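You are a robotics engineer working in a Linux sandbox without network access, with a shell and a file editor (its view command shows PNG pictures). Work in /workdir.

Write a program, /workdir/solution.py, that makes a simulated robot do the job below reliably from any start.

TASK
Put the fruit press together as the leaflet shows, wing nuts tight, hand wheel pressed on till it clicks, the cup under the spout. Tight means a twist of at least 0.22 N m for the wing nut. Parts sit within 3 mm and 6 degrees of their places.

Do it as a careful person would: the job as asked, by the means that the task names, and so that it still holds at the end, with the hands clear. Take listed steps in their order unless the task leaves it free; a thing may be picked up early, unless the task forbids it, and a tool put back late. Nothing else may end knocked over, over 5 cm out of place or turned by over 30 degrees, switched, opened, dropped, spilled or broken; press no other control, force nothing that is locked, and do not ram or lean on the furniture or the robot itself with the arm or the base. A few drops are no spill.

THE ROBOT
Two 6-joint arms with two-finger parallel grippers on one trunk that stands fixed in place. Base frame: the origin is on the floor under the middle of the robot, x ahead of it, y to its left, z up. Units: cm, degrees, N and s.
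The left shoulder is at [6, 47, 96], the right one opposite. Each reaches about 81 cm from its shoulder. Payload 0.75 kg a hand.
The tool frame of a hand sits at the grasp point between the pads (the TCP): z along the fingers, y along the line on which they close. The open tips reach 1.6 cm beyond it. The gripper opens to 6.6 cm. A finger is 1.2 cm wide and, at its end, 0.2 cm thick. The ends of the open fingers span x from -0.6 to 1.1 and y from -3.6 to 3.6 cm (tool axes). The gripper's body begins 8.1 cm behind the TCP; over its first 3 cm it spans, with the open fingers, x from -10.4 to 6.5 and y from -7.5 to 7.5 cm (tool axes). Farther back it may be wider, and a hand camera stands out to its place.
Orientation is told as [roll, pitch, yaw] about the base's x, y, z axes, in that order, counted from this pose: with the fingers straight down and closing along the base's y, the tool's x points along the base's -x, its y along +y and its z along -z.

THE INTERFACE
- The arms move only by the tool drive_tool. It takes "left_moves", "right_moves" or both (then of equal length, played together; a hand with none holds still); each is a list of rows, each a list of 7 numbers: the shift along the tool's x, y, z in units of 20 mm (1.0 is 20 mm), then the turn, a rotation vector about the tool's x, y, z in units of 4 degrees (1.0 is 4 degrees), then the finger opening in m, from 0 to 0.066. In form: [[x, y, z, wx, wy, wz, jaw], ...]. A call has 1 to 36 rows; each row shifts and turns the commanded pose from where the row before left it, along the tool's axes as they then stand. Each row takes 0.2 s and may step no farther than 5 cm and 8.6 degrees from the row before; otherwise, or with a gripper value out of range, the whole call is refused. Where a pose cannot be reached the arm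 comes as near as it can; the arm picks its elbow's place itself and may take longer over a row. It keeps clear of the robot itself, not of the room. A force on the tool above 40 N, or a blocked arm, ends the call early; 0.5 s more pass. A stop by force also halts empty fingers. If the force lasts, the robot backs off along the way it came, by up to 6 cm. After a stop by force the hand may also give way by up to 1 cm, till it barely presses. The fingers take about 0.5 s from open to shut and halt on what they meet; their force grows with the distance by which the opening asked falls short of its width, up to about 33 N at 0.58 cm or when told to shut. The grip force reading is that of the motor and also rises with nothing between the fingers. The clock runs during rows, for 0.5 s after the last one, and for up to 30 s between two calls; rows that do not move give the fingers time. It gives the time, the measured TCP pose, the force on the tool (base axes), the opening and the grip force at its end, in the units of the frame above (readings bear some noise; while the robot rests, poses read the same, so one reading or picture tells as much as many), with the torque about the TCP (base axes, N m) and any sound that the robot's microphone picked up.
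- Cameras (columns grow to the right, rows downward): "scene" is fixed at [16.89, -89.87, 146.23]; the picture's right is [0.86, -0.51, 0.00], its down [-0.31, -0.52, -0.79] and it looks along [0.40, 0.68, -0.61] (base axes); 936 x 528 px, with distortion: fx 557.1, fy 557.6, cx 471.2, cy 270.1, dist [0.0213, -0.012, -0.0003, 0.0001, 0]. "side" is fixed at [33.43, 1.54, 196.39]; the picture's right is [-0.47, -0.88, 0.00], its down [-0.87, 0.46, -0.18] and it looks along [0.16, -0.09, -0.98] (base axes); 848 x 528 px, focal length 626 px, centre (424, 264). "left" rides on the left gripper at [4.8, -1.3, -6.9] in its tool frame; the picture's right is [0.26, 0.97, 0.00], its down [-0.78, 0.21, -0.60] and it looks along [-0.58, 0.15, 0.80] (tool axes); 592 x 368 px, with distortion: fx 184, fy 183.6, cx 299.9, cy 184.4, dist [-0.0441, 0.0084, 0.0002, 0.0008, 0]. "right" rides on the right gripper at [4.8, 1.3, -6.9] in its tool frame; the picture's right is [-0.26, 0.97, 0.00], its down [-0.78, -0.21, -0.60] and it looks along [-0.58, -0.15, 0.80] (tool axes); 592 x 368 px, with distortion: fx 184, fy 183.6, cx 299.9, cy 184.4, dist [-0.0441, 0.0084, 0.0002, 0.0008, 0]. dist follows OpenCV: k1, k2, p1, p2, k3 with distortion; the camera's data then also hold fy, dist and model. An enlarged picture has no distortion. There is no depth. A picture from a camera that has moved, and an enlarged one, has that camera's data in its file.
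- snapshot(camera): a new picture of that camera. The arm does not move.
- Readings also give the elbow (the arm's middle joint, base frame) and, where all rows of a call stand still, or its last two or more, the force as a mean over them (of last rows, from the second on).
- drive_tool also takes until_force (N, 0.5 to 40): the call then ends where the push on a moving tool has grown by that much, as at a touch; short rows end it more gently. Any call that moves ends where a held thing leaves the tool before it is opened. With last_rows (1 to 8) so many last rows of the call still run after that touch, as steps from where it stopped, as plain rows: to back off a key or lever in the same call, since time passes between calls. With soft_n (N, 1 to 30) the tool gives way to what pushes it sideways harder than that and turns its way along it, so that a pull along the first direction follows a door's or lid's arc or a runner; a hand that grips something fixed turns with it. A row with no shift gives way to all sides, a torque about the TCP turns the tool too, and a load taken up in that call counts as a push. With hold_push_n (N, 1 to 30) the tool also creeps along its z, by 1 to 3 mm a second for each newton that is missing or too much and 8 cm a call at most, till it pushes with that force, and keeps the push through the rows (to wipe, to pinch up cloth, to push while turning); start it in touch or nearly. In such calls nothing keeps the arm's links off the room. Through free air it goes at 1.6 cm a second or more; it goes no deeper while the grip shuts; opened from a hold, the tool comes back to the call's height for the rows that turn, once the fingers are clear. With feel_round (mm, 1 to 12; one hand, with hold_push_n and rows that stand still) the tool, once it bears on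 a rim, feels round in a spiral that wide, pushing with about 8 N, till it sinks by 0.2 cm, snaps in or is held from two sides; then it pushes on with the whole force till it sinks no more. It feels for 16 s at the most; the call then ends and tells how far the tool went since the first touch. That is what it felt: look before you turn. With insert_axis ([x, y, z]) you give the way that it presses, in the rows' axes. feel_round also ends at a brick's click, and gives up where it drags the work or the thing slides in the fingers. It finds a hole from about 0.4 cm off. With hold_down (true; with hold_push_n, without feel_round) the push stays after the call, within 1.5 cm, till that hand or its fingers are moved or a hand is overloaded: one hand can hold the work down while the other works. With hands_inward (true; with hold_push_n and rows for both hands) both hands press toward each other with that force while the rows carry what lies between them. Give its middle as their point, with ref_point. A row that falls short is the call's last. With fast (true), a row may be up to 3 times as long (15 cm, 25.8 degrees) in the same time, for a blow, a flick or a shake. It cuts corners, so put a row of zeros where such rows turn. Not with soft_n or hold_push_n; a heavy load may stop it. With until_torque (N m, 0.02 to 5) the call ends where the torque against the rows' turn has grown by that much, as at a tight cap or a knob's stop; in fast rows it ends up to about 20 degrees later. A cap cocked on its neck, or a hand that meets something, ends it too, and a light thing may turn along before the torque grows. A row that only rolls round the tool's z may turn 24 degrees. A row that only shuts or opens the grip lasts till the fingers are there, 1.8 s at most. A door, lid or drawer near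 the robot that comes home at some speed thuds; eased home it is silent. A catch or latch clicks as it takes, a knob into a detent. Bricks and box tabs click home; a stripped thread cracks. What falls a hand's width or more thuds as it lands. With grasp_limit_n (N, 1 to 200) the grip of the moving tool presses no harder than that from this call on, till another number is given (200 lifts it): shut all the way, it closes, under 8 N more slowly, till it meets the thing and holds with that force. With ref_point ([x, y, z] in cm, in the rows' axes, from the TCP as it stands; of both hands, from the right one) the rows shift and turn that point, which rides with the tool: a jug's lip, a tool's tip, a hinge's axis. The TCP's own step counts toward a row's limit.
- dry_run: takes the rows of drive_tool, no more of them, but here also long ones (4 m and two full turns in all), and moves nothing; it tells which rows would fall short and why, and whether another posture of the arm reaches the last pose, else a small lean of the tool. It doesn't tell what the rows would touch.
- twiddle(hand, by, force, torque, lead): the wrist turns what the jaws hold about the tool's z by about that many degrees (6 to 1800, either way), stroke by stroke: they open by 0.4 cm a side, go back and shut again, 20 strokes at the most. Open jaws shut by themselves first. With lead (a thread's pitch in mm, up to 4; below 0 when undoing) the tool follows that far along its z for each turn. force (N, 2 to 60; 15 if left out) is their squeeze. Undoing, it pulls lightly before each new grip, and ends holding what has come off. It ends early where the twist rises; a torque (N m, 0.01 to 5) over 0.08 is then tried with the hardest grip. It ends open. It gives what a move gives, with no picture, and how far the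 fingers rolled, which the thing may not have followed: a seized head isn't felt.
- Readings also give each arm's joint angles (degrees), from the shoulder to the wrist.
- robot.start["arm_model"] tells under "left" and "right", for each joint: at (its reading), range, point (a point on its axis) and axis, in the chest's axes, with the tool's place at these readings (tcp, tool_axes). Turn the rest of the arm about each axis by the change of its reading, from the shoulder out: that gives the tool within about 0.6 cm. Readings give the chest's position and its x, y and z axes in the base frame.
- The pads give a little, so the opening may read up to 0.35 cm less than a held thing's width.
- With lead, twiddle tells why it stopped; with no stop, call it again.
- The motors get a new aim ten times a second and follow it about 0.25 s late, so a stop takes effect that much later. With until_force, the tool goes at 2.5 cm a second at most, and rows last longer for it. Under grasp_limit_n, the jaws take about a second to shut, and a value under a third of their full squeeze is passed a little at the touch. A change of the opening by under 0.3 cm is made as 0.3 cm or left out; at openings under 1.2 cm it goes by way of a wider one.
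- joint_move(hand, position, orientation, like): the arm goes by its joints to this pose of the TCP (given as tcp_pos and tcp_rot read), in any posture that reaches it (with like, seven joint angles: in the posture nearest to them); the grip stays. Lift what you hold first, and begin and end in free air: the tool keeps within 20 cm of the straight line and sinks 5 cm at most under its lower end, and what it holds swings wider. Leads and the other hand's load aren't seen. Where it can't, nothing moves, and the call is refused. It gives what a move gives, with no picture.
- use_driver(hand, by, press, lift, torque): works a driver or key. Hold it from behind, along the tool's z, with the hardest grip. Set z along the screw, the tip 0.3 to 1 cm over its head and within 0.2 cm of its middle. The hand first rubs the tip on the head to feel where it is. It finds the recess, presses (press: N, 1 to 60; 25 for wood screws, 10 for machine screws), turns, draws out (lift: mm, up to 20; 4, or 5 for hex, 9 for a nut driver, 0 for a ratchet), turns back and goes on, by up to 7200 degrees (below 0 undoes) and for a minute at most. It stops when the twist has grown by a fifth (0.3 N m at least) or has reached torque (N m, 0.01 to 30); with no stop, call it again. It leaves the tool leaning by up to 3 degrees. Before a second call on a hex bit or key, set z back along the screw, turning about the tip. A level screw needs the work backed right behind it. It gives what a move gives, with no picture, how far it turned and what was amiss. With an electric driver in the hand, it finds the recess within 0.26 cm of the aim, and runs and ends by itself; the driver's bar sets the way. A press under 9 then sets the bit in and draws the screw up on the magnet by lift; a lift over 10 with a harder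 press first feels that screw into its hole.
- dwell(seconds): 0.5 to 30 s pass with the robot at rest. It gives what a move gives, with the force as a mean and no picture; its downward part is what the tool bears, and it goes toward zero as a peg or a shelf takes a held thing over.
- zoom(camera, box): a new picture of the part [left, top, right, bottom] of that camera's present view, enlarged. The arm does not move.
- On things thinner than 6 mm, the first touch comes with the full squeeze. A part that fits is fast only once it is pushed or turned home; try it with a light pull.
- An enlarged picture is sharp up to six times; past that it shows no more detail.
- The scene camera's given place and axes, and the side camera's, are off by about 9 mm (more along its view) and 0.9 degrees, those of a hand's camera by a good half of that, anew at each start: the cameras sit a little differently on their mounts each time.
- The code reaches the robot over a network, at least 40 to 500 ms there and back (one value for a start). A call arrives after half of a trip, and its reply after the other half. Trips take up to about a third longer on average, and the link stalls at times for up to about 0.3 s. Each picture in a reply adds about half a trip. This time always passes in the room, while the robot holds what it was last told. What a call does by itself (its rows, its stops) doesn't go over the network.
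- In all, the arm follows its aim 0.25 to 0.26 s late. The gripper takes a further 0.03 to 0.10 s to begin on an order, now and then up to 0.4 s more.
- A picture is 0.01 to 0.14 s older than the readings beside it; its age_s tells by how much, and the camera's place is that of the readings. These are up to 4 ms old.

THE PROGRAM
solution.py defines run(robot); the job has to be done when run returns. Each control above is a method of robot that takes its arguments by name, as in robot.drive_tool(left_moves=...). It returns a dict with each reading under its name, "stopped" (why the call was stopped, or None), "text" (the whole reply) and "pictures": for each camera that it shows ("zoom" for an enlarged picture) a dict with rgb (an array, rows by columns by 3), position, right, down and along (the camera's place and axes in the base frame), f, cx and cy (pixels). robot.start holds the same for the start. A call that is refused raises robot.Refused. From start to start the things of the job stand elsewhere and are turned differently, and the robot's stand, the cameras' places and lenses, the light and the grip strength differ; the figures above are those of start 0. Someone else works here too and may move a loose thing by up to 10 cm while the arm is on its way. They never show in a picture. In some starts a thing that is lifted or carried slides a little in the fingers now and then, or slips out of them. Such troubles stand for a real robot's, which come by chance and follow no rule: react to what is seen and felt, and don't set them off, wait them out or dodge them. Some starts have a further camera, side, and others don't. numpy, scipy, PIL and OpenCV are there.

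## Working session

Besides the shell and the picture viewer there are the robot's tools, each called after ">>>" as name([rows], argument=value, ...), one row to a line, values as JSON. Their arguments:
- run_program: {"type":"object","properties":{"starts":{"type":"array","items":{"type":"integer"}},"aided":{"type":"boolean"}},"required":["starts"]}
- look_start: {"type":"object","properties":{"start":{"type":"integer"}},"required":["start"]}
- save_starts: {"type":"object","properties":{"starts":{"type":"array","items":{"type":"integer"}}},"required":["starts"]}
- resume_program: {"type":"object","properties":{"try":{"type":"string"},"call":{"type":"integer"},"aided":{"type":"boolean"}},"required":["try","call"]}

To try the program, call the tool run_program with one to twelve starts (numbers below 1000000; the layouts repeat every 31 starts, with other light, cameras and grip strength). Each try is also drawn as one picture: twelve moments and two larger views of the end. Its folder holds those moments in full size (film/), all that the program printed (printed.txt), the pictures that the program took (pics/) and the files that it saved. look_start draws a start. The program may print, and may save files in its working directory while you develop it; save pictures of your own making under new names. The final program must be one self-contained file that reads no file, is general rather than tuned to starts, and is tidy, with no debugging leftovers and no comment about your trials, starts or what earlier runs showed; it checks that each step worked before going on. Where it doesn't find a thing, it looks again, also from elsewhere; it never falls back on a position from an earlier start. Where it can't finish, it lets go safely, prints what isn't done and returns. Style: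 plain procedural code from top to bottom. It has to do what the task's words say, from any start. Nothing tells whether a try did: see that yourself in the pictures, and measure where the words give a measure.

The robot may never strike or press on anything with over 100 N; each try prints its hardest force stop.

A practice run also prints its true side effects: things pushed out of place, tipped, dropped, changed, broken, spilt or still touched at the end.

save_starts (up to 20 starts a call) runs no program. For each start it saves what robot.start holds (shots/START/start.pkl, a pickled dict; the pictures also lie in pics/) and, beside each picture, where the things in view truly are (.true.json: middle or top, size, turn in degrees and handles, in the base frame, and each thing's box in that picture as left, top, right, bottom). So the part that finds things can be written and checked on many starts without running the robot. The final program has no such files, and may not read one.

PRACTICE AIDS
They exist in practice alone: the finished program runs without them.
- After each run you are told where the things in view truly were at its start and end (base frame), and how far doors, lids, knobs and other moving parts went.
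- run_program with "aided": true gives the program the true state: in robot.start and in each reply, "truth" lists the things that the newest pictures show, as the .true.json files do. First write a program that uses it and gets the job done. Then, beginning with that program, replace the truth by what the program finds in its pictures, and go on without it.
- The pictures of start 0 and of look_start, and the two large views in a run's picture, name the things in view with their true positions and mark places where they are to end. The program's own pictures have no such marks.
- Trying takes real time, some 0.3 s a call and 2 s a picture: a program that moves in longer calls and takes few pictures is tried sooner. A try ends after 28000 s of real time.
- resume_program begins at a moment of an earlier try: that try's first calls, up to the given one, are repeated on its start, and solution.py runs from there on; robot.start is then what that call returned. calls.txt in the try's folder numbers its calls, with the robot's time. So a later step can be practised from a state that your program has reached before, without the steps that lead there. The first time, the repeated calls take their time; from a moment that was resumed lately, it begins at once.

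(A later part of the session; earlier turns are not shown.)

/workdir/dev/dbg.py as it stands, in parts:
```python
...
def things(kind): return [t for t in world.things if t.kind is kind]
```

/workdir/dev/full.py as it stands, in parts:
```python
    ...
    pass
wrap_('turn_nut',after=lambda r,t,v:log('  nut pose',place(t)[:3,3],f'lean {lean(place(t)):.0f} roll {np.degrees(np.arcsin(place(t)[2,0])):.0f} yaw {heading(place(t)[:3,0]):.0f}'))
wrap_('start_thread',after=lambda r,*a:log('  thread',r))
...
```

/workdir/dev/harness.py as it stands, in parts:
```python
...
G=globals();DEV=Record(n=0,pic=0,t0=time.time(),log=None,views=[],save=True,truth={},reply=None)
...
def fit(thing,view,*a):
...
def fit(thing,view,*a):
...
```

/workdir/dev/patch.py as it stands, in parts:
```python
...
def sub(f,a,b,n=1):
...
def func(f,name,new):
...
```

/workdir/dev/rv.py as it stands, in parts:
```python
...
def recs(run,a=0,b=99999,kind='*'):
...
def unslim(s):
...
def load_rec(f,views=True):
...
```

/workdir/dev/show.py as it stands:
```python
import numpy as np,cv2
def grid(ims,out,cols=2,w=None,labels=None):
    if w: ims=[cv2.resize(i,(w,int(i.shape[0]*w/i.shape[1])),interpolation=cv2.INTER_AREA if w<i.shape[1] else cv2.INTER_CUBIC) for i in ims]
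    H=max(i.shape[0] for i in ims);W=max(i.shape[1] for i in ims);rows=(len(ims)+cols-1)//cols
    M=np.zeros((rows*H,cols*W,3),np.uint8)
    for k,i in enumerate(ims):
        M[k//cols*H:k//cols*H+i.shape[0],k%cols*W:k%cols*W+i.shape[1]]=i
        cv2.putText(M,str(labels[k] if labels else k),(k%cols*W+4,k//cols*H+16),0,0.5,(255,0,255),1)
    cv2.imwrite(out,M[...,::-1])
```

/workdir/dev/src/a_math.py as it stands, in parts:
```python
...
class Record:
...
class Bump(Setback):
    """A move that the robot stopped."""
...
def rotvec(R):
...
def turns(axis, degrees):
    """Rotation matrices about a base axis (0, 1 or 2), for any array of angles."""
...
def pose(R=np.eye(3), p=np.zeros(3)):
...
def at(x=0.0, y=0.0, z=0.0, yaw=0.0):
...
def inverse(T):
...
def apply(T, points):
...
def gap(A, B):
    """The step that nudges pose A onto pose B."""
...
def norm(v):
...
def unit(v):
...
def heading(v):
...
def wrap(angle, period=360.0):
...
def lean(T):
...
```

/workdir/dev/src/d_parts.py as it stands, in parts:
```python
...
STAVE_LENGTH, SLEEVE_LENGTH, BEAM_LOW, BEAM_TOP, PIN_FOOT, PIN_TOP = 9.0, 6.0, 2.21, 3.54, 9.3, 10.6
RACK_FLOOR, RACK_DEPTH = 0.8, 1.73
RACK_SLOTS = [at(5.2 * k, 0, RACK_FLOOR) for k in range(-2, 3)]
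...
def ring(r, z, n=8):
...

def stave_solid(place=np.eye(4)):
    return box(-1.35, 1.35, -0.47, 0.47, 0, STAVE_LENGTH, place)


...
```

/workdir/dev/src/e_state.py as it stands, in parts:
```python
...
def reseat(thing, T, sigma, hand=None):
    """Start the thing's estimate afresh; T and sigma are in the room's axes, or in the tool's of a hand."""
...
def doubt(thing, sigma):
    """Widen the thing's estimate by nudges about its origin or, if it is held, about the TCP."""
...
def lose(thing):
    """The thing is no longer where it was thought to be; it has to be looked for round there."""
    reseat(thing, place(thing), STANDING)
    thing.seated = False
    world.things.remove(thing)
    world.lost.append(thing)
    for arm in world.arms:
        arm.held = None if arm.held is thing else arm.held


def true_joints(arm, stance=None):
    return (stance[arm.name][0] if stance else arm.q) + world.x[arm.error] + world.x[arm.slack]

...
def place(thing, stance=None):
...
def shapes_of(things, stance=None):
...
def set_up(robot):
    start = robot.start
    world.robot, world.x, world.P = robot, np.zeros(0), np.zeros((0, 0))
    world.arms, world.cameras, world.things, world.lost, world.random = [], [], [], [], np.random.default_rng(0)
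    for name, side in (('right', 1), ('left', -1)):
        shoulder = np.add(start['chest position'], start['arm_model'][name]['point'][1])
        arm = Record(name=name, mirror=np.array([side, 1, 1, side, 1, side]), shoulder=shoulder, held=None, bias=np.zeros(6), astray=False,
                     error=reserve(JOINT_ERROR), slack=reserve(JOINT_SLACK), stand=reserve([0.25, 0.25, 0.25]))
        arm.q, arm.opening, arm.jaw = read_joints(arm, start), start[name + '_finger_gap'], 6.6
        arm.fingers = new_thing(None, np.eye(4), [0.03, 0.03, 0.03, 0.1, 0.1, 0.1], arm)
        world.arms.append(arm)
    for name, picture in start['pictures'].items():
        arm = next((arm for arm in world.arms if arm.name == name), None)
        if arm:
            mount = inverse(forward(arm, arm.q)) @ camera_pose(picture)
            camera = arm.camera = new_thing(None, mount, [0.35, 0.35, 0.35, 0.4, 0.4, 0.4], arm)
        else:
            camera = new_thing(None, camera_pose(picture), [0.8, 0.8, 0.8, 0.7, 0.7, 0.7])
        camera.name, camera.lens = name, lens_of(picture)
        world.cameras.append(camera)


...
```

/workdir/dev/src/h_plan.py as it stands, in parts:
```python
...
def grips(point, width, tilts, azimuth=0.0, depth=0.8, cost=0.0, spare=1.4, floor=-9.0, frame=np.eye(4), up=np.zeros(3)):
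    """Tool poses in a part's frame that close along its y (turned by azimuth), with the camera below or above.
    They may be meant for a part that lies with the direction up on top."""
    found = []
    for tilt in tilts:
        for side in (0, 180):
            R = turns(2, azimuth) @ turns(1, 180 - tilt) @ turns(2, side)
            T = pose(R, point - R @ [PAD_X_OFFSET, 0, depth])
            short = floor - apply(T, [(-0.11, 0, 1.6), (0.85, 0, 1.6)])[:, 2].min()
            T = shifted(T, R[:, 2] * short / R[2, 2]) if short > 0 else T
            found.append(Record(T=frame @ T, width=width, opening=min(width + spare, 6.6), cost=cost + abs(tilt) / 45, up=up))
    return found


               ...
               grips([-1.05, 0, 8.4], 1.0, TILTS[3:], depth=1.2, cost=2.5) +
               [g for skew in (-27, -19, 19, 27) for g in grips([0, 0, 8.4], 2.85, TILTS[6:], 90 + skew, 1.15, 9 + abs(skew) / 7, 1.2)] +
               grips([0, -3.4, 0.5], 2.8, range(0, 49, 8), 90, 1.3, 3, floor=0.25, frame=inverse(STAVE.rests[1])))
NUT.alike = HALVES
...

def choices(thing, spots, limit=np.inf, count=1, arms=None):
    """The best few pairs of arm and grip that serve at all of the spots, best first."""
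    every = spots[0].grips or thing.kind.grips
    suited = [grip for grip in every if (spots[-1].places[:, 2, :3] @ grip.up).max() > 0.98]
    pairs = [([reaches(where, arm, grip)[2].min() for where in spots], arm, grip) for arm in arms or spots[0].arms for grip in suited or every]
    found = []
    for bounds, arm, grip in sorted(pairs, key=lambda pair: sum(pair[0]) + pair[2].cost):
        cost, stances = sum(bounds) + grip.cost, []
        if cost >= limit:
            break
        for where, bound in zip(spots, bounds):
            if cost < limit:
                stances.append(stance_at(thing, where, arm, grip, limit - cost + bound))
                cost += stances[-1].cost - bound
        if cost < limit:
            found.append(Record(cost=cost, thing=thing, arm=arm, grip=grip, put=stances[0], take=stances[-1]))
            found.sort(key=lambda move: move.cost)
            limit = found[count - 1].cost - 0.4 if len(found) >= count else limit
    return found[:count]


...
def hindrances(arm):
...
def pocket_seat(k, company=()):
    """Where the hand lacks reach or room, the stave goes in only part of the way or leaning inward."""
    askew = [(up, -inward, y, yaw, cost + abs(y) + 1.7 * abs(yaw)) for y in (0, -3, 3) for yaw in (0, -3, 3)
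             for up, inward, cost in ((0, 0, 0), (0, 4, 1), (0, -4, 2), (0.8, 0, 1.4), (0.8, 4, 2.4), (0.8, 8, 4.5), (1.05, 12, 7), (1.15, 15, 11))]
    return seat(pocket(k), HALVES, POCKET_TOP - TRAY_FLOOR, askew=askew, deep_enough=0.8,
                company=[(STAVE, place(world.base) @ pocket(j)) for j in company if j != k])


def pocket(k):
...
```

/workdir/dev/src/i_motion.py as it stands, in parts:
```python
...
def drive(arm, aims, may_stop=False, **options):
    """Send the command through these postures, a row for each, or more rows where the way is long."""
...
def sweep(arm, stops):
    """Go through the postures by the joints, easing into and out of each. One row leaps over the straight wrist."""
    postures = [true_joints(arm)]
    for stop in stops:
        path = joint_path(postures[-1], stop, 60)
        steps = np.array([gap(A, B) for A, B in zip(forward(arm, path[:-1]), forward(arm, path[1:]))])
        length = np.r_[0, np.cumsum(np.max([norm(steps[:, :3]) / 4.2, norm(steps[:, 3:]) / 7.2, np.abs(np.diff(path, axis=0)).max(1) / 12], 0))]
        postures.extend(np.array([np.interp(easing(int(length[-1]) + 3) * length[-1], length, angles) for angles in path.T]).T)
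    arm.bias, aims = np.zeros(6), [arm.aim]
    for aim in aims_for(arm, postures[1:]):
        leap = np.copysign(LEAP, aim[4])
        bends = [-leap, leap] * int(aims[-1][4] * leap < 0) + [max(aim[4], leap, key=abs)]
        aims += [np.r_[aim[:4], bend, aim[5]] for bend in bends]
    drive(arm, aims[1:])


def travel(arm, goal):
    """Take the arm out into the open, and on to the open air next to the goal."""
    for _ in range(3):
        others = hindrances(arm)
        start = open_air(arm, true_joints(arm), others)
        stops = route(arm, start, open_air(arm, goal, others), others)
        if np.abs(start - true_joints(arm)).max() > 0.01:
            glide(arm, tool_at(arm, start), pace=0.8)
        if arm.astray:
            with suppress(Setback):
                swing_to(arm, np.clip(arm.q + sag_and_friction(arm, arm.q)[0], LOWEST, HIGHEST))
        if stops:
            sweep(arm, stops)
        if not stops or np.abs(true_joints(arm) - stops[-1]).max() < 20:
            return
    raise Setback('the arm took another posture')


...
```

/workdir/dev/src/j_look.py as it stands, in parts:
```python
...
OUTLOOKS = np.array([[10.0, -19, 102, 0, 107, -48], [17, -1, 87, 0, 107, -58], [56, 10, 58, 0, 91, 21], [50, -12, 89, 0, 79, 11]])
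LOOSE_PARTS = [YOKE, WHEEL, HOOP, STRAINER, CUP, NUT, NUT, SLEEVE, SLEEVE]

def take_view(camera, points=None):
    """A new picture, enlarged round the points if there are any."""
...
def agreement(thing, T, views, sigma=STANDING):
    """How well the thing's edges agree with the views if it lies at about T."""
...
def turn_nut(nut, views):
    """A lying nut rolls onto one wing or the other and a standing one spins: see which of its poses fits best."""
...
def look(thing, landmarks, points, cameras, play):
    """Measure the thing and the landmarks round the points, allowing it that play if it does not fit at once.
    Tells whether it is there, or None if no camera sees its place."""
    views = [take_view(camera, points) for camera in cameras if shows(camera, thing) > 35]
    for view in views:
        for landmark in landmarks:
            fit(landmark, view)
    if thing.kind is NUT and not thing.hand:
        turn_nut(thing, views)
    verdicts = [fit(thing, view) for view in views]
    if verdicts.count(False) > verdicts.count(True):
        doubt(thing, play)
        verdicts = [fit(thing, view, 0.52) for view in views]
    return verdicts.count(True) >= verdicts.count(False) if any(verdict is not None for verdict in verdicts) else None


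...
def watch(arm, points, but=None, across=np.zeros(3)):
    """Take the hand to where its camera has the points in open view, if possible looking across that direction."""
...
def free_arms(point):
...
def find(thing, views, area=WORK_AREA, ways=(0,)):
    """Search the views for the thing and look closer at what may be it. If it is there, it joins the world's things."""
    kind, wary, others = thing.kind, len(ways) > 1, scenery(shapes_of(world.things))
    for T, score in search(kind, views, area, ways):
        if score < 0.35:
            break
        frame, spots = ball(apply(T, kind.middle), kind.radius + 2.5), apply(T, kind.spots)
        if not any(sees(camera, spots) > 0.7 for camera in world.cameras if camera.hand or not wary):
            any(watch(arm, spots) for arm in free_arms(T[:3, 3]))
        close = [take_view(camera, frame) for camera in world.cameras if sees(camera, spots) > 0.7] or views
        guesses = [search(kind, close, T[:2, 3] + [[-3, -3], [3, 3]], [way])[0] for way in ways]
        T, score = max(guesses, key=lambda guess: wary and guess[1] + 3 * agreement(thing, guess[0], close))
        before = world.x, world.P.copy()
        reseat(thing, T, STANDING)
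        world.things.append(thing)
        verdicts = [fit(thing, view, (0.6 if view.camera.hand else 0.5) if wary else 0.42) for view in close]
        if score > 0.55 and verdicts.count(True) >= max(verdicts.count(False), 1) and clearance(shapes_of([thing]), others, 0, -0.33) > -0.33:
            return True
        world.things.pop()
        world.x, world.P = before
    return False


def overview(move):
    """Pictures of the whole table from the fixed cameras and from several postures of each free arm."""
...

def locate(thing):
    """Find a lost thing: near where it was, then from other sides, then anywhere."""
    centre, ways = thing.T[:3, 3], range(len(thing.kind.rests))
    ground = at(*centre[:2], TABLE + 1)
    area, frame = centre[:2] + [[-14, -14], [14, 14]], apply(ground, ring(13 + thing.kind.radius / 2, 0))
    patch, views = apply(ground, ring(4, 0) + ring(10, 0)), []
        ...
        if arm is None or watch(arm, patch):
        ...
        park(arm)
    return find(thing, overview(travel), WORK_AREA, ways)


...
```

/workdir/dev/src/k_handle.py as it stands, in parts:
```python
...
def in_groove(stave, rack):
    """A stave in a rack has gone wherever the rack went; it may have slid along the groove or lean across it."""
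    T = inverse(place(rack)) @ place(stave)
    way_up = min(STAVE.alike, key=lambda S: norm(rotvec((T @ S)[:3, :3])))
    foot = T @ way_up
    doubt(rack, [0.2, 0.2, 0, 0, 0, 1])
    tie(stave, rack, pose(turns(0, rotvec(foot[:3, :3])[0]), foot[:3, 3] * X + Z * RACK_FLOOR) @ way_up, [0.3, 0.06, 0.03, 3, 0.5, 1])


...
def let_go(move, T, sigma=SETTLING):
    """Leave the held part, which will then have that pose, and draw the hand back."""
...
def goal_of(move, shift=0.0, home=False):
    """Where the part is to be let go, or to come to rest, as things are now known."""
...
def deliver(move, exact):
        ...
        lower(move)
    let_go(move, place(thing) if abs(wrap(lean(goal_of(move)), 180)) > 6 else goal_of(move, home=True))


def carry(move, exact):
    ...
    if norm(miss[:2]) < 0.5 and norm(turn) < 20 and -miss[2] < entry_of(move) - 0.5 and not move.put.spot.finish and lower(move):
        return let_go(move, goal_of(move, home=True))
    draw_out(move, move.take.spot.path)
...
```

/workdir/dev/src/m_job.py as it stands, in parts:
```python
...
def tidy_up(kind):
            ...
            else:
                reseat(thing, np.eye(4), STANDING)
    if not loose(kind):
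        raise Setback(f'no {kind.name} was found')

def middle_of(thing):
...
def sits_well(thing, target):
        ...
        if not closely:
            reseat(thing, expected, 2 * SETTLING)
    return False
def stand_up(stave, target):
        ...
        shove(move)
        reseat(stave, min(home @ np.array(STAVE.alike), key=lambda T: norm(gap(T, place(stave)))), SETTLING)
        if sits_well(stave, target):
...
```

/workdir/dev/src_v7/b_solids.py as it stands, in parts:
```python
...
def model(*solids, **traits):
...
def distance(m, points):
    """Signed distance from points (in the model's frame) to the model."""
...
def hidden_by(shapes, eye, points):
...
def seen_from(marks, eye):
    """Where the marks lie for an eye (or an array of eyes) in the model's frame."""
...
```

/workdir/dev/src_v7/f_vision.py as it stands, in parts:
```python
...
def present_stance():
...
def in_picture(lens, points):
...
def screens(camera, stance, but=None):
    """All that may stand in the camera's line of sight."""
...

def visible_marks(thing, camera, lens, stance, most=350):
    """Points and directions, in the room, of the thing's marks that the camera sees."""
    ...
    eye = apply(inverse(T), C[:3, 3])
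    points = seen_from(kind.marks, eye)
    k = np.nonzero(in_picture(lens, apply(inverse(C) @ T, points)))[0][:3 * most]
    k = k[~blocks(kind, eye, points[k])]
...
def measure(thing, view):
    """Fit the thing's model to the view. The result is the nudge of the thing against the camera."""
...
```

```bash
cd /workdir/dev; cp -r src src_v8; cat patch.py; cat > p18.py <<'EOF'
from patch import *
# rounded stave edges
sub('d_',"def stave_solid(place=np.eye(4)):\n    return box(-1.35, 1.35, -0.47, 0.47, 0, STAVE_LENGTH, place)",
 "def stave_solid(place=np.eye(4)):\n    return box(-1.356, 1.356, -0.456, 0.456, 0.044, STAVE_LENGTH - 0.044, place)")
sub('d_',"RACK_FLOOR, RACK_DEPTH = 0.8, 1.73","RACK_FLOOR, RACK_DEPTH, STAVE_ROUNDING = 0.8, 1.73, 0.15")
sub('f_',"def visible_marks(","""def rounded(points, along, eye):
    \"\"\"A stave's edges are rounded: where one forms the outline, that lies a little farther out.\"\"\"
    across = unit(np.cross(along, eye - points))
    share = np.sum(unit(np.sign(points - STAVE.middle) * (np.abs(along) < 0.5)) * across, 1, keepdims=True)
    return points + across * STAVE_ROUNDING * (np.sign(share) - share) * (np.abs(share) > 0.707)


def visible_marks(""")
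sub('f_',"    points = seen_from(kind.marks, eye)\n","    points = rounded(kind.marks[:, :3], kind.marks[:, 3:6], eye) if kind is STAVE else seen_from(kind.marks, eye)\n")
EOF
python p18.py; cat > t_r.py <<'EOF'
from rv import *
import builtins
for r_ in (0,0.1,0.15,0.2,0.25):
    G['STAVE_ROUNDING']=r_;e=0.293*r_ if r_ else 0.044
    m=model(box(-1.4+e,1.4-e,-0.5+e,0.5-e,e,9-e))
    for k in ('planes','marks','skin'): setattr(STAVE,k,getattr(m,k))
    Q=[];D=[]
    for run in ('052_start143','052_start141','052_start138','052_start124'):
        for f in recs(run,90,600,'look')[::2]:
            r=load_rec(f,False);t=r.args[0]
            if t.kind is not STAVE or r.result is not True or t.hand or 'grasp' not in r.stack: continue
            V=[unslim(s) for s in r.views]
            for v in V:
                for l in r.args[1]: fit(l,v)
                reseat(t,place(t),[.5,.5,.5,2,2,2]);a=measure(t,v)
                if a and a.count>60:
                    Q.append(a.quality)
                    C=place(v.camera,v.stance)[:3,3];d=unit(middle_of(t)-C);D.append((a.nudge[:3]@d,abs(d@place(t)[:3,1])))
    D=np.array(D);builtins.print(r_,len(Q),np.mean(Q).round(3),'faceon',D[D[:,1]>.7,0].mean().round(3),D[D[:,1]>.7,0].std().round(3),'other',D[D[:,1]<.7,0].mean().round(3),D[D[:,1]<.7,0].std().round(3))
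EOF
python t_r.py
```

```text
import sys
def sub(f,a,b,n=1):
    p='/workdir/dev/src/'+f if not f.startswith('/') else f
    import glob
    p=glob.glob(p+'*')[0];s=open(p).read()
    assert s.count(a)==n,(f,s.count(a),a)
    open(p,'w').write(s.replace(a,b))
def func(f,name,new):
    import glob,re
    p=glob.glob('/workdir/dev/src/'+f+'*')[0];s=open(p).read()
    m=re.search(r'^def '+name+r'\(.*?(?=^\S|\Z)',s.replace('\n','\n'),re.S|re.M)
    i=s.index('def '+name+'(') if s.startswith('def '+name+'(') else s.index('\ndef '+name+'(')+1
    m=re.search(r'\n\n\n|\n*\Z',s[i:]);j=i+m.start()
    open(p,'w').write(s[:i]+new.strip('\n')+s[j:])
0 38 0.841 faceon -0.075 0.175 other 0.017 0.3
0.1 38 0.848 faceon 0.214 0.169 other 0.333 0.24
0.15 38 0.85 faceon 0.127 0.162 other 0.17 0.289
0.2 38 0.85 faceon 0.047 0.19 other 0.069 0.31
0.25 38 0.843 faceon -0.044 0.191 other -0.083 0.364
```

```bash
cd /workdir/dev; cat > p19.py <<'EOF'
from patch import *
# ---- hypotheses
func('j_','turn_nut','''
def nut_poses(T):
    """A lying nut rolls onto one wing or the other, and a standing one spins."""
    if abs(wrap(lean(T), 180)) < 20:
        return [T @ at(yaw=a) for a in range(0, 180, 20)], [0.1, 0.1, 0.15, 1, 1, 8]
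    ground = at(*T[:2, 3], TABLE, heading(T[:3, 2]) + 90) @ at(y=-0.9)
    return [nearest_alike(NUT, ground @ rest, T) for rest in NUT.rests[:4]], [0.25, 0.25, 0.02, 0.1, 0.1, 6]


def stave_poses(T):
    """A stave in a pocket or a rack stands upright on the floor, or leans wedged between the walls."""
    sockets = [(place(world.base) @ pocket(k), WEDGED) for k in range(10)]
    for rack in [place(thing) for thing in world.things if thing.kind is RACK]:
        sockets.append((rack @ at(np.clip(apply(inverse(rack) @ T, STAVE.middle)[0], -12, 12), 0, RACK_FLOOR), [(0, 0), (0.1, 9), (0.1, -9)]))
    poses = [nearest_alike(STAVE, socket @ pose(turns(0, -tilt), Z * rise), T) for socket, ways in sockets
             if norm(apply(socket, STAVE.middle) - apply(T, STAVE.middle)) < 2.2 for rise, tilt in ways]
    return poses, [0.1, 0.1, 0.12, 1.5, 1.5, 2]


def nearest_alike(kind, T, other):
    return max(T @ np.array(kind.alike), key=lambda same: np.sum((same * other)[:3, :3]))


def reconsider(thing, views):
    """Of the poses that a part may have taken unseen, go on with the one that fits best."""
    T = place(thing)
    poses, sigma = nut_poses(T) if thing.kind is NUT else stave_poses(T)
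    scores = [agreement(thing, other, views, sigma) - 0.002 * norm(gap(T, other)[3:]) * (thing.kind is STAVE) for other in poses]
    if poses and norm(gap(T, poses[np.argmax(scores)]) * [0, 0, 8, 1, 1, 1]) > (10 if thing.kind is NUT else 5):
        reseat(thing, poses[np.argmax(scores)], sigma)
''')
sub('j_',"    if thing.kind is NUT and not thing.hand:\n        turn_nut(thing, views)\n","    if thing.kind in (NUT, STAVE) and not thing.hand:\n        reconsider(thing, views)\n")
sub('j_',"LOOSE_PARTS =","WEDGED = [(0, 0), (0.9, 0), (0.5, 9), (0.8, 12.5), (1.1, 16), (1.3, 20), (0.5, -9), (0.9, -13)]\nLOOSE_PARTS =")
sub('k_',"    let_go(move, place(thing) if abs(wrap(lean(goal_of(move)), 180)) > 6 else goal_of(move, home=True))","    let_go(move, goal_of(move, home=True))")
sub('k_',"[0.3, 0.06, 0.03, 3, 0.5, 1])","[0.3, 0.06, 0.03, 0.7, 0.5, 1])")
sub('k_',"""    T = inverse(place(rack)) @ place(stave)
    way_up = min(STAVE.alike, key=lambda S: norm(rotvec((T @ S)[:3, :3])))
    foot = T @ way_up
    doubt(rack, [0.2, 0.2, 0, 0, 0, 1])
    tie(stave, rack, pose(turns(0, rotvec(foot[:3, :3])[0]), foot[:3, 3] * X + Z * RACK_FLOOR) @ way_up,""",
"""    T = inverse(place(rack)) @ place(stave)
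    doubt(rack, [0.2, 0.2, 0, 0, 0, 1])
    tie(stave, rack, nearest_alike(STAVE, at(apply(T, STAVE.middle)[0], 0, RACK_FLOOR), T),""")
sub('k_',"it may have slid along the groove or lean across it.","it may have slid along the groove.")
sub('m_',"        reseat(stave, min(home @ np.array(STAVE.alike), key=lambda T: norm(gap(T, place(stave)))), SETTLING)","        reseat(stave, nearest_alike(STAVE, home, place(stave)), SETTLING)")
sub('m_',"            reseat(thing, expected, 2 * SETTLING)","            reseat(thing, expected, SETTLING)")
# ---- finding
sub('j_',"        reseat(thing, T, STANDING)\n        world.things.append(thing)","        reseat(thing, T, STANDING * np.array([0.3, 0.3, 1, 1, 1, 1]))\n        world.things.append(thing)")
sub('j_',"def locate(thing):",'''def peer_round(thing, views, ways):
    """Look for the thing on those patches of the table that the views show least."""
    grid = np.array([(x, y, TABLE + 1) for x in np.arange(30, 82, 2.0) for y in np.arange(-58, 59, 2.0)])
    space = np.min([distance(m, apply(inverse(T), grid + Z * z)) for m, T in shapes_of(world.things) for z in (0, 4.4)], 0)
    grid = grid[(space > 0.8) & (np.min([norm(grid - arm.shoulder) for arm in world.arms], 0) < 80)]
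    need = np.exp(-sum(in_sight(view.camera, grid, view.stance) * 1.0 for view in views))
    close = norm(grid[:, None] - grid) < 5.5
    for _ in range(8):
        k = np.argmax(close @ need)
        patch, need = grid[close[k]], need * ~close[k]
        for arm in free_arms(grid[k]):
            if watch(arm, patch):
                if find(thing, [take_view(arm.camera, apply(at(*grid[k]), ring(9, 0)))], grid[k, :2] + [[-8, -8], [8, 8]], ways):
                    return True
                break
    return False


def locate(thing):''')
sub('j_',"    return find(thing, overview(travel), WORK_AREA, ways)","    views = overview(travel)\n    return find(thing, views, WORK_AREA, ways) or peer_round(thing, views, ways)")
func('j_','sees','''
def in_sight(camera, points, stance, but=None):
    C = place(camera, stance)
    return in_picture(camera.lens, apply(inverse(C), points)) & ~hidden_by(screens(camera, stance, but), C[:3, 3], points)


def sees(camera, points, stance=None, but=None):
    """The share of the points that lie in the camera's open view."""
    return np.mean(in_sight(camera, points, stance or present_stance(), but))
''')
sub('j_',"""        else:
            reseat(thing, np.eye(4), STANDING)
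            world.lost.append(thing)""","""        else:
            world.lost.append(thing)
    for thing in list(world.lost):
        if peer_round(thing, views, (0,)):
            world.lost.remove(thing)
        else:
            reseat(thing, np.eye(4), STANDING)""")
# ---- travel
sub('i_',"""    drive(arm, aims[1:])


def travel""","""    stopped = drive(arm, aims[1:], True)['stopped']
    if stopped and stopped != 'out of reach':
        raise Bump('the arm met something on its way')
    return not stopped and np.abs(true_joints(arm) - stops[-1]).max() < 20


def travel""")
sub('i_',"""        if stops:
            sweep(arm, stops)
        if not stops or np.abs(true_joints(arm) - stops[-1]).max() < 20:
            return""","""        if not stops or sweep(arm, stops):
            return""")
sub('i_',"    for _ in range(3):\n        others = hindrances(arm)","    for _ in range(4):\n        others = hindrances(arm)")
sub('i_',"One row leaps over the straight wrist.\"\"\"","One row leaps over the straight wrist.\n    Tells whether the arm got there.\"\"\"")
EOF
python p19.py; sed -i "s/wrap_('turn_nut',after=lambda r,t,v:log('  nut pose'/wrap_('reconsider',after=lambda r,t,v:t.kind is NUT and log('  nut pose'/" full.py; sed -n 80,140p full.py; cat src/a_math.py | head -30
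```

```text
        DEV.done.append(r)
        if name=='survey': inventory();log('lost',[t.kind.name for t in world.lost])
        checkpoint(f'{DEV.step} {name}',DEV.done)
        return r
    G[name]=w
class Stop(Exception): pass
DEV.step=0;DEV.done=[];DEV.inside=False;DEV.stop=999
for n in ('survey','pocket_order','install','tighten'): once(n)
cfg={};exec(open('/workdir/dev/cfg.py').read(),globals(),cfg)
def main(robot):
    if robot.start['t']>1:
        DEV.reply=robot.start
        G['set_up']=lambda r:None
        DEV.done=restore(cfg['CK'],robot)
    DEV.stop=cfg.get('STOP',999);DEV.fits=cfg.get('FITS',False)
    G['STEPS']=[(n,G[f.__name__] if f.__name__!='w' else f,*d) for n,f,*d in G['STEPS'] if not any(x in n for x in cfg.get('SKIP',()))]
    with suppress(Stop):
        if 'hook' in cfg: cfg['hook']()
        harness.run(robot)
def run(robot): guarded(main,robot)
from contextlib import suppress
from functools import lru_cache, partial
from itertools import chain, islice, permutations

import cv2
import numpy as np
from scipy.spatial.transform import Rotation

cv2.setNumThreads(1)


class Record:
    def __init__(self, **fields):
        vars(self).update(fields)


class Setback(Exception):
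    """A step that did not work and may be tried again."""


class Bump(Setback):
    """A move that the robot stopped."""


# ---------------------------------------------------------------- poses (cm, degrees)

X, Y, Z = np.eye(3)


def rot(vector):
```

```bash
cd /workdir/dev; cat > t_h.py <<'EOF'
from rv import *
import builtins
def tru(r,t):
    B=place(world.base);N=at(*(np.round(B[:2,3]/5)*5),74);c=apply(N@inverse(B)@place(t),t.kind.middle)
    L=[x for x in r.truth or [] if 'stave' in x['name'] and 'centre' in x]
    if not L: return None
    x=min(L,key=lambda x:norm(np.array(x['centre'])-c));return c-x['centre'],x.get('tilt')
n=bad=0
for run in sys.argv[1:]:
    for f in recs(run,0,9999,'look'):
        r=load_rec(f,False);t=r.args[0]
        if t.kind is not STAVE or t.hand or 'sits_well' not in r.stack: continue
        V=[unslim(s) for s in r.views];G['take_view']=lambda c,p=None:next(v for v in V if v.camera is c)
        G['present_stance']=lambda:V[0].stance
        G['shows']=lambda c,t,s=None:100*any(v.camera is c for v in V)
        res=look(t,r.args[1],r.args[2],r.args[3],r.args[4]);e=tru(r,t);n+=1
        l=abs(wrap(lean(place(t)),180))
        if e and (res is not True or norm(e[0])>0.35 or abs(l-e[1])>3.5 or r.result is not True or e[1]>3): builtins.print(r.name,[v.camera.name for v in V],r.result,'->',res,e[0].round(2),f'tilt {e[1]}/{l:.0f}')
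builtins.print(n)
EOF
python t_h.py 052_start140 052_start137 052_start141 052_start150 052_start124 052_start138 $(ls -d ../runs/051* | xargs -n1 basename)
```

```text
140:156 ['right', 'left', 'side'] False -> True [-0.05 -0.03 -0.09] tilt 0/0
140:164 ['scene', 'right', 'left', 'side'] False -> True [-0.01 -0.03 -0.08] tilt 0/0
140:170 ['scene', 'right', 'left', 'side'] False -> True [-0.01 -0.04 -0.06] tilt 0/0
140:239 ['right', 'left', 'side'] False -> True [-0.06  0.01 -0.1 ] tilt 0/0
140:244 ['right'] True -> True [ 0.02  0.06 -0.37] tilt 0/0
140:247 ['scene', 'right', 'left', 'side'] False -> True [-0.04  0.   -0.09] tilt 0/0
140:253 ['scene', 'right', 'left', 'side'] False -> True [-0.04 -0.   -0.05] tilt 0/0
140:566 ['scene', 'right', 'left', 'side'] False -> True [ 0.02  0.02 -0.06] tilt 0/0
140:576 ['right', 'left', 'side'] False -> True [ 0.03  0.04 -0.07] tilt 0/1
140:581 ['right', 'left', 'side'] False -> True [ 0.01  0.07 -0.3 ] tilt 0/1
140:737 ['scene', 'right', 'left', 'side'] False -> True [ 0.    0.03 -0.06] tilt 0/1
140:744 ['scene', 'right', 'left', 'side'] False -> True [ 0.02  0.09 -0.12] tilt 4/4
137:361 ['scene', 'right', 'left'] False -> False [ 0.06 -0.1  -0.23] tilt 1/2
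137:366 ['right'] False -> True [-0.01  0.11 -0.1 ] tilt 0/0
137:372 ['scene', 'right', 'left', 'side'] False -> True [-0.01  0.04 -0.06] tilt 0/1
137:378 ['scene', 'right', 'left', 'side'] False -> True [-0.01  0.08 -0.07] tilt 0/1
137:487 ['scene', 'right', 'left'] False -> True [ 0.   -0.02 -0.03] tilt 4/3
137:493 ['right'] False -> True [ 0.07  0.06 -0.06] tilt 4/3
137:496 ['left'] True -> True [-0.18  0.35  0.73] tilt 4/1
137:499 ['scene', 'right', 'left', 'side'] False -> True [-0.01 -0.02 -0.05] tilt 4/3
137:505 ['scene', 'right', 'left', 'side'] False -> True [-0.01 -0.01 -0.04] tilt 4/3
137:623 ['scene', 'right', 'left', 'side'] True -> True [ 0.14  0.09 -0.01] tilt 4/4
137:629 ['scene', 'right', 'left', 'side'] False -> True [ 0.13  0.02 -0.07] tilt 4/3
137:635 ['scene', 'right', 'left', 'side'] True -> True [ 0.09  0.03 -0.09] tilt 4/4
137:807 ['scene', 'right', 'left', 'side'] True -> False [ 0.43 -0.69 -0.22] tilt 14/1
137:814 ['scene', 'right', 'left', 'side'] True -> False [-0.18  0.4  -0.3 ] tilt 14/13
141:170 ['scene', 'right', 'left', 'side'] False -> True [ 0.04  0.15 -0.18] tilt 0/0
141:176 ['left'] False -> True [ 0.04 -0.1  -0.01] tilt 0/1
141:296 ['right', 'left', 'side'] False -> True [-0.01  0.03 -0.1 ] tilt 4/3
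141:302 ['left'] True -> True [ 0.08 -0.06  0.73] tilt 4/8
141:305 ['right', 'left', 'side'] True -> True [-0.05 -0.05 -0.01] tilt 4/3
141:438 ['scene', 'right', 'left', 'side'] True -> True [-0.   -0.03 -0.03] tilt 4/4
150:239 ['scene', 'right', 'left', 'side'] False -> True [-0.04  0.05 -0.08] tilt 0/0
150:245 ['scene', 'right', 'left', 'side'] False -> True [-0.03  0.03 -0.07] tilt 0/1
150:319 ['scene', 'right', 'left', 'side'] True -> True [-0.05  0.08  0.06] tilt 4/3
150:359 ['scene', 'right', 'left', 'side'] False -> True [ 0.01 -0.04 -0.08] tilt 1/0
150:365 ['right'] False -> True [-0.11  0.02 -0.15] tilt 1/1
150:368 ['left'] False -> True [ 0.09  0.03 -0.15] tilt 1/1
150:465 ['right', 'left', 'side'] False -> True [ 0.06  0.03 -0.08] tilt 3/3
150:471 ['right'] False -> True [0.22 0.09 0.43] tilt 3/5
150:474 ['left'] False -> True [-0.01  0.12  0.1 ] tilt 3/2
150:631 ['right', 'left', 'side'] False -> True [ 0.06  0.01 -0.09] tilt 4/3
150:637 ['right'] False -> False [-2.27 -0.55  1.38] tilt 3/15
150:640 ['left'] False -> False [-2.27 -0.55  1.38] tilt 3/15
150:769 ['right', 'left', 'side'] False -> True [-0.02  0.02 -0.07] tilt 1/1
150:775 ['right'] True -> True [-0.29 -0.01  0.69] tilt 0/1
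150:1064 ['scene', 'right', 'left', 'side'] True -> True [ 0.02 -0.03  0.01] tilt 180/1
150:1148 ['scene', 'right', 'side'] True -> True [-0.02 -0.01 -0.07] tilt 180/1
124:238 ['scene', 'right', 'left', 'side'] True -> True [ 0.05 -0.   -0.05] tilt 12/12
124:245 ['scene', 'right', 'left', 'side'] True -> True [ 0.06 -0.05 -0.08] tilt 12/12
138:184 ['right', 'side'] True -> True [-0.05 -0.02  0.49] tilt 0/1
103:477 ['scene', 'left', 'side'] True -> True [ 0.06 -0.03 -0.07] tilt 7/7
76:184 ['scene', 'right', 'side'] True -> True [-0.29  0.42  0.75] tilt 0/1
77:188 ['scene', 'right'] True -> True [-0.28 -0.41  0.61] tilt 0/3
78:269 ['scene', 'right', 'side'] True -> True [-0.12 -0.56  0.11] tilt 9/5
78:274 ['scene', 'right', 'side'] True -> True [-0.01 -0.04 -0.09] tilt 9/8
81:232 ['scene', 'right', 'left', 'side'] True -> True [ 0.07  0.02 -0.13] tilt 10/10
81:238 ['scene', 'right', 'left', 'side'] True -> True [-0.02  0.05 -0.09] tilt 10/10
81:244 ['scene', 'right', 'left', 'side'] True -> True [ 0.02  0.23 -0.42] tilt 10/9
81:250 ['scene', 'right', 'left', 'side'] True -> False [ 0.84  0.73 -0.08] tilt 10/5
81:256 ['scene', 'right', 'left', 'side'] True -> True [ 0.03  0.03 -0.19] tilt 10/9
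81:262 ['scene', 'right', 'left', 'side'] True -> True [-0.05  0.14 -0.24] tilt 10/9
81:268 ['scene', 'right', 'left', 'side'] True -> True [-0.03  0.07 -0.22] tilt 10/10
81:274 ['scene', 'right', 'left', 'side'] True -> True [-0.05  0.07 -0.22] tilt 10/11
183
```

```bash
cd /workdir/dev; cat > t_h2.py <<'EOF'
from rv import *
import builtins
for run,n in (('052_start124',245),('051_start103',477),('051_start78',274),('051_start81',238),('052_start137',807),('052_start137',814),('052_start137',623),('052_start150',319)):
    r=load_rec(recs(run,n,n,'look')[0],False);t=r.args[0];world.x=r.after[0]
    B=place(world.base);k=min(range(10),key=lambda k:norm(apply(B@pocket(k),STAVE.middle)-middle_of(t)))
    T=nearest_alike(STAVE,inverse(B@pocket(k))@place(t),np.eye(4))
    N=at(*(np.round(B[:2,3]/5)*5),74);c=apply(N@pocket(k),STAVE.middle)
    x=min([x for x in r.truth if 'stave' in x['name']],key=lambda x:norm(np.array(x['centre'])-c))
    builtins.print(r.name,k,T[:3,3],rotvec(T[:3,:3]),'true mid',apply(inverse(N@pocket(k)),np.array(x['centre']))-STAVE.middle,{k:v for k,v in x.items() if k in('tilt','turn','yaw','size')})
EOF
python t_h2.py;  python lg.py 052_start124 225 265 | cut -c1-120;  python lg.py 052_start137 770 820 | grep -v misfit| cut -c1-120
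```

```text
124:245 0 [-0.01 -0.2   1.01] [-12.16  -0.15   1.08] true mid [0.04 0.78 1.07] {'size': [2.8, 1.0, 9.0], 'yaw': -72.0, 'tilt': 12}
103:477 8 [ 0.1  -0.21  0.26] [-2.8  -4.99  4.1 ] true mid [-0.48 -0.06  0.87] {'size': [2.8, 1.0, 9.0], 'yaw': -144.0, 'tilt': 7}
78:274 1 [-0.14  0.    0.96] [3.49 7.93 0.7 ] true mid [ 0.51 -0.28  0.97] {'size': [2.8, 1.0, 9.0], 'yaw': 144.0, 'tilt': 9}
81:238 9 [ 0.08 -0.21  0.9 ] [-4.94 -8.41 -2.25] true mid [-0.61  0.28  1.07] {'size': [2.8, 1.0, 9.0], 'yaw': -108.0, 'tilt': 10}
137:807 3 [ 0.34 -1.69 -0.16] [-11.68  -1.09   2.35] true mid [ 0.16 -0.89 -0.03] {'size': [2.8, 1.0, 9.0], 'yaw': -144.0, 'tilt': 14}
137:814 3 [ 0.42 -0.04 -0.11] [-1.7 -0.7  0.1] true mid [ 0.16 -0.89 -0.03] {'size': [2.8, 1.0, 9.0], 'yaw': -144.0, 'tilt': 14}
137:623 8 [-0.9  -0.02 -0.44] [ 3.72 -0.67 -3.13] true mid [-0.01 -0.28  0.07] {'size': [2.8, 1.0, 9.0], 'yaw': -144.0, 'tilt': 4}
150:319 0 [ 0.15 -0.    0.1 ] [ 3.25 -0.33  0.18] true mid [ 0.01 -0.26  0.07] {'size': [2.8, 1.0, 9.0], 'yaw': -72.0, 'tilt': 4}
/workdir/runs/052_start124
[227] seat look True scene right side doubt [-0.02 0.02 0.03] err[-0.04 -0.02 -0.11] tilt 12/12
[230] peck True [0.01 0.01 -0.46]
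[234] lower True [-0.4 -0.31 -0.15] [-4.4, -3.2, 9.2]
[242] misfit side stave 170 q0.45 s1.2 [0.01 0. 0.01 0.01 0.07 -0.11]
[242] inspect stave [5.47 1.79 6.62] lean 12.3 err[0.06 -0.01 -0.09] tilt 12/12
[249] inspect stave [5.45 1.76 6.54] lean 12.1 err[0.06 -0.05 -0.16] tilt 12/12
[263] misfit left stave 56 q0.31 s1.0 [0.01 -0. -0.01 0.08 -0.1 0.23]
[263] inspect stave [5.29 1.72 5.52] lean 3.4 err[0.03 0.02 -0.09] tilt 3/3
[263] == CHECKPOINT 6 install real 1373 cpu 156 mem 338
[265] MOVE stave right 24 cost 9.1 [56.29 -34.85] direct idx 10
/workdir/runs/052_start137
[775] seat look True scene left side doubt [0. -0.02 -0. ] err[-0.03 -0.03 -0.04] tilt 3/2
[778] seat look True right doubt [-0.01 -0.01 0. ] err[-0.01 -0.05 -0.12] tilt 3/2
[785] peck False [-0.04 0.05 -2.03]
[793] seat look True scene right left side doubt [-0.01 -0.01 -0. ] err[-0.04 -0.02 -0.14] tilt 3/2
[801] peck True [0.35 -0.06 -1.25]
[803] lower True [0.31 0.04 -0.09] [-4.9, 4.2, 6.4]
[811] inspect stave [-4.52 5.63 5.37] lean 11.8 err[-0. -0.14 -0.23] tilt 14/12
[818] inspect stave [-3.61 4.25 5.42] lean 1.9 err[0.41 -0.92 -0.09] tilt 14/2
[818] == CHECKPOINT 10 install real 2871 cpu 341 mem 413
[820] MOVE stave left 42 cost 2.4 [49.79 28.32] direct idx 0
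```

```bash
cd /workdir/dev; cat > p20.py <<'EOF'
from patch import *
sub('j_',"WEDGED = [(0, 0), (0.9, 0), (0.5, 9), (0.8, 12.5), (1.1, 16), (1.3, 20), (0.5, -9), (0.9, -13)]",
 "WEDGED = [(0, 0, 0), (0.6, -9, 0), (1.0, -12.5, 0), (1.15, -16, 0), (1.3, -20, 0), (0.6, 9, 0), (1.0, 13, 0), (1.0, 0, 8.5), (1.0, 0, -8.5)]\nIN_GROOVE = [(0, 0, 0), (0.1, 9, 0), (0.1, -9, 0)]")
sub('j_',"RACK_FLOOR), [(0, 0), (0.1, 9), (0.1, -9)]))","RACK_FLOOR), IN_GROOVE))")
sub('j_',"socket @ pose(turns(0, -tilt), Z * rise), T)","socket @ pose(rot([x, y, 0]), Z * rise), T)")
sub('j_',"< 2.2 for rise, tilt in ways]","< 2.2 for rise, x, y in ways]")
sub('j_',"- 0.002 * norm(gap(T, other)[3:]) * (thing.kind is STAVE) for other in poses]","for other in poses]\n    scores[:1] = [score + 0.04 * (thing.kind is STAVE) for score in scores[:1]]")
# grips remember failures
sub('h_',"    found = []\n    for tilt in tilts:","    found, family = [], Record(failures=0)\n    for tilt in tilts:")
sub('h_',"cost=cost + abs(tilt) / 45, up=up))","cost=cost + abs(tilt) / 45, up=up, family=family))")
sub('h_',"""    for bounds, arm, grip in sorted(pairs, key=lambda pair: sum(pair[0]) + pair[2].cost):
        cost, stances = sum(bounds) + grip.cost, []""","""    for bounds, arm, grip in sorted(pairs, key=lambda pair: sum(pair[0]) + mistrust(*pair[1:])):
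        cost, stances = sum(bounds) + mistrust(arm, grip), []""")
sub('h_',"def choices(",'''def mistrust(arm, grip):
    """The grip's cost, raised by failed moves with it or its like."""
    return grip.cost + sum(1.5 * (move.grip.family is grip.family) + 1.5 * (move.grip is grip) + (move.arm is arm) for move in world.failures)


def choices(''')
sub('h_',"found, family = [], Record(failures=0)","found, family = [], Record()")
sub('e_',"world.arms, world.cameras, world.things, world.lost, world.random = [], [], [], [], np.random.default_rng(0)","world.arms, world.cameras, world.things, world.lost, world.failures = [], [], [], [], []\n    world.random = np.random.default_rng(0)")
sub('h_',"""               [g for skew in (-27, -19, 19, 27) for g in grips([0, 0, 8.4], 2.85, TILTS[6:], 90 + skew, 1.15, 9 + abs(skew) / 7, 1.2)] +\n""","")
sub('h_',"(1.05, 12, 7), (1.15, 15, 11))]","(1.05, 12, 7), (1.15, 15, 10),\n                                      (1.25, 18, 14), (1.33, 21, 19))]")
EOF
python p20.py; python t_h.py 052_start140 052_start137 052_start141 052_start150 052_start124 052_start138 $(ls -d ../runs/051* | xargs -n1 basename) | grep -v "True \[.*tilt [0-4]/[0-4]$"; cat mock.py | head -70
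```

```text
137:807 ['scene', 'right', 'left', 'side'] True -> False [ 1.25 -1.04  1.05] tilt 14/14
137:814 ['scene', 'right', 'left', 'side'] True -> False [ 0.04 -0.66 -0.16] tilt 14/8
150:471 ['right'] False -> True [0.35 0.1  0.92] tilt 3/7
150:637 ['right'] False -> False [-2.27 -0.55  1.38] tilt 3/15
150:640 ['left'] False -> False [-2.27 -0.55  1.38] tilt 3/15
150:1064 ['scene', 'right', 'left', 'side'] True -> True [ 0.02 -0.03  0.  ] tilt 180/1
150:1148 ['scene', 'right', 'side'] True -> True [-0.02 -0.01 -0.08] tilt 180/1
124:238 ['scene', 'right', 'left', 'side'] True -> True [ 0.04 -0.01 -0.06] tilt 12/12
124:245 ['scene', 'right', 'left', 'side'] True -> True [ 0.07 -0.05 -0.12] tilt 12/12
103:477 ['scene', 'left', 'side'] True -> True [ 0.   -0.13  0.2 ] tilt 7/8
103:707 ['right', 'left'] True -> True [-0.05 -0.51  0.86] tilt 0/7
78:269 ['scene', 'right', 'side'] True -> True [ 0.01 -0.   -0.02] tilt 9/9
78:274 ['scene', 'right', 'side'] True -> True [ 0.01 -0.04  0.04] tilt 9/8
81:232 ['scene', 'right', 'left', 'side'] True -> True [ 0.04  0.   -0.18] tilt 10/10
81:238 ['scene', 'right', 'left', 'side'] True -> True [ 0.03 -0.   -0.28] tilt 10/11
81:244 ['scene', 'right', 'left', 'side'] True -> True [ 0.02  0.05 -0.12] tilt 10/10
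81:250 ['scene', 'right', 'left', 'side'] True -> True [ 0.03  0.05 -0.15] tilt 10/10
81:256 ['scene', 'right', 'left', 'side'] True -> True [ 0.03  0.05 -0.19] tilt 10/10
81:262 ['scene', 'right', 'left', 'side'] True -> True [ 0.02  0.07 -0.21] tilt 10/10
81:268 ['scene', 'right', 'left', 'side'] True -> True [-0.    0.08 -0.23] tilt 10/9
81:274 ['scene', 'right', 'left', 'side'] True -> True [-0.    0.08 -0.23] tilt 10/10
183
# offline test of the whole job: ideal arms, stubbed vision, collision audit of every row
from t_plan import *
import dbg,traceback,importlib
G=vars(dbg);src={}
for f in ('l_fasten','m_job'): exec(compile(open(f'/workdir/dev/src/{f}.py').read(),f'/workdir/dev/src/{f}.py','exec'),G)
M=Record(width={},out=[],worst={},calls=0,pics=0,label='',rows=0)
def note(s): print(s,end=' ',flush=True)
class Fake:
    class Refused(Exception): pass
    def __init__(s): s.cmd={a.name:a.q+sag_and_friction(a,a.q)[0] for a in world.arms};s.q={a.name:a.q.copy() for a in world.arms};s.gap={'left':6.6,'right':6.6}
    def go(s,a,aim):
        s.cmd[a.name]=aim;sag,fr=sag_and_friction(a,s.q[a.name]);s.q[a.name]=np.clip(s.q[a.name],aim-sag-fr,aim-sag+fr);M.rows+=1
        if AUDIT: audit(a,s.q[a.name],s.gap[a.name])
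    def reply(s,text=''):
        M.calls+=1;r=dict(t=0,stopped=None,text=text)
        for a in world.arms:
            q=s.q[a.name];T=forward(a,q)
            r.update({a.name+'_joint angles':np.insert(q*a.mirror,2,0),a.name+'_tcp_pos':T[:3,3],a.name+'_tcp_rot':Rotation.from_matrix(T[:3,:3]@FINGERS_DOWN).as_euler('xyz',degrees=True),
                      a.name+'_finger_gap':s.gap[a.name],a.name+'_ft_torque':[0,0,M.twist()],a.name+'_ft_force':[0,0,0]})
        return r
    def drive_tool(s,**k):
        a=next(a for a in world.arms if a.name+'_moves' in k);rows=np.array(k[a.name+'_moves']);T=forward(a,s.cmd[a.name])
        if not 1<=len(rows)<=36 or norm(rows[:,:3]).max()*2>5 or norm(rows[:,3:6]).max()*4>8.6 or not np.isfinite(rows).all():
            note(f'REFUSED[{len(rows)} {norm(rows[:,:3]).max()*2:.1f} {norm(rows[:,3:6]).max()*4:.1f} {sys._getframe(3).f_code.co_name}/{sys._getframe(4).f_code.co_name}]');raise s.Refused
        for r in rows:
            T=T@pose(rot(r[3:6]*4),r[:3]*2);s.gap[a.name]=r[6]*100 if r[6]>0 else M.width[a.name]
            s.go(a,backward(a,T,s.cmd[a.name]))
        return s.reply('snap')
    def joint_move(s,hand,position,orientation,like):
        a=next(a for a in world.arms if a.name==hand);s.go(a,np.delete(like,2)*a.mirror);return s.reply()
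M.twist=lambda:0.0
AUDIT=True
def audit(a,q,gap_):
    if M.label in('tighten','press_home','start_thread') and M.rows%5: return
    sh=arm_shapes(a,q,gap_)[:5]
    o=other_arm(a);T=[t for t in world.things if t is not a.held and not (t is M.thing and M.label in ('grasp','carry','draw_out','deliver','tighten','let_go'))]
    O=shapes_of(T)+room()+arm_shapes(o,o.q,o.opening);names=[t.kind.name for t in T]+['table','wall','trunk']+['other']*7
    if a.held and M.label not in('let_go','thread_in','lower','grasp','draw_out','press_home','start_thread'): sh.append((a.held.kind,tool_at(a,q)@own_pose(a.held)))
    if clearance(sh,scenery(O),0.1)<-0.12:
        d,n=min((clearance([x],scenery([y]),1),(NAMES+['held'])[i]+'/'+names[j]) for i,x in enumerate(sh) for j,y in enumerate(O))
        f=sys._getframe(3);st=[]
        while f and len(st)<7: st.append(f.f_code.co_name);f=f.f_back
        key=M.thing.kind.name[:3]+':'+n+'@'+'<'.join([x for x in st if x not in('drive','follow','call','w')][:2])
        M.worst[key]=min(M.worst.get(key,0),d)
def wrap_(name,before=None,after=None):
    f=G[name]
    def w(*a,**k):
        old,M.label=M.label,name
        if before: before(*a,**k)
        try: r=f(*a,**k)
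        finally: M.label=old
        return after(r,*a,**k) if after else r
    G[name]=w
def bf(m): M.width[m.arm.name]=m.grip.width-0.15;M.thing=m.thing
wrap_('grasp',bf);wrap_('draw_out');wrap_('carry')
for n in('let_go','thread_in','press_home','deliver'): wrap_(n)
def lower(m): G['glide'](m.arm,tool_for(m,-Z*(0.2+goal_of(m)[2,3]-goal_of(m,home=True)[2,3])));return True
G['lower']=lower;wrap_('lower')
_st=G['start_thread']
def start_thread(m,side):
    g=G['glide'];n=[0]
    def once(*a,**k):
        n[0]+=1
        if n[0]==1: g(*a,**k)
    G['glide']=once
    try: return _st(m,side)
    finally: G['glide']=g
G['start_thread']=start_thread;wrap_('start_thread')
def bt(arm,nut,side):
    n=[0];M.width[arm.name]=0.9;M.thing=nut;note(f'sw{np.ptp(swing_range(arm,side)):.0f}')
```

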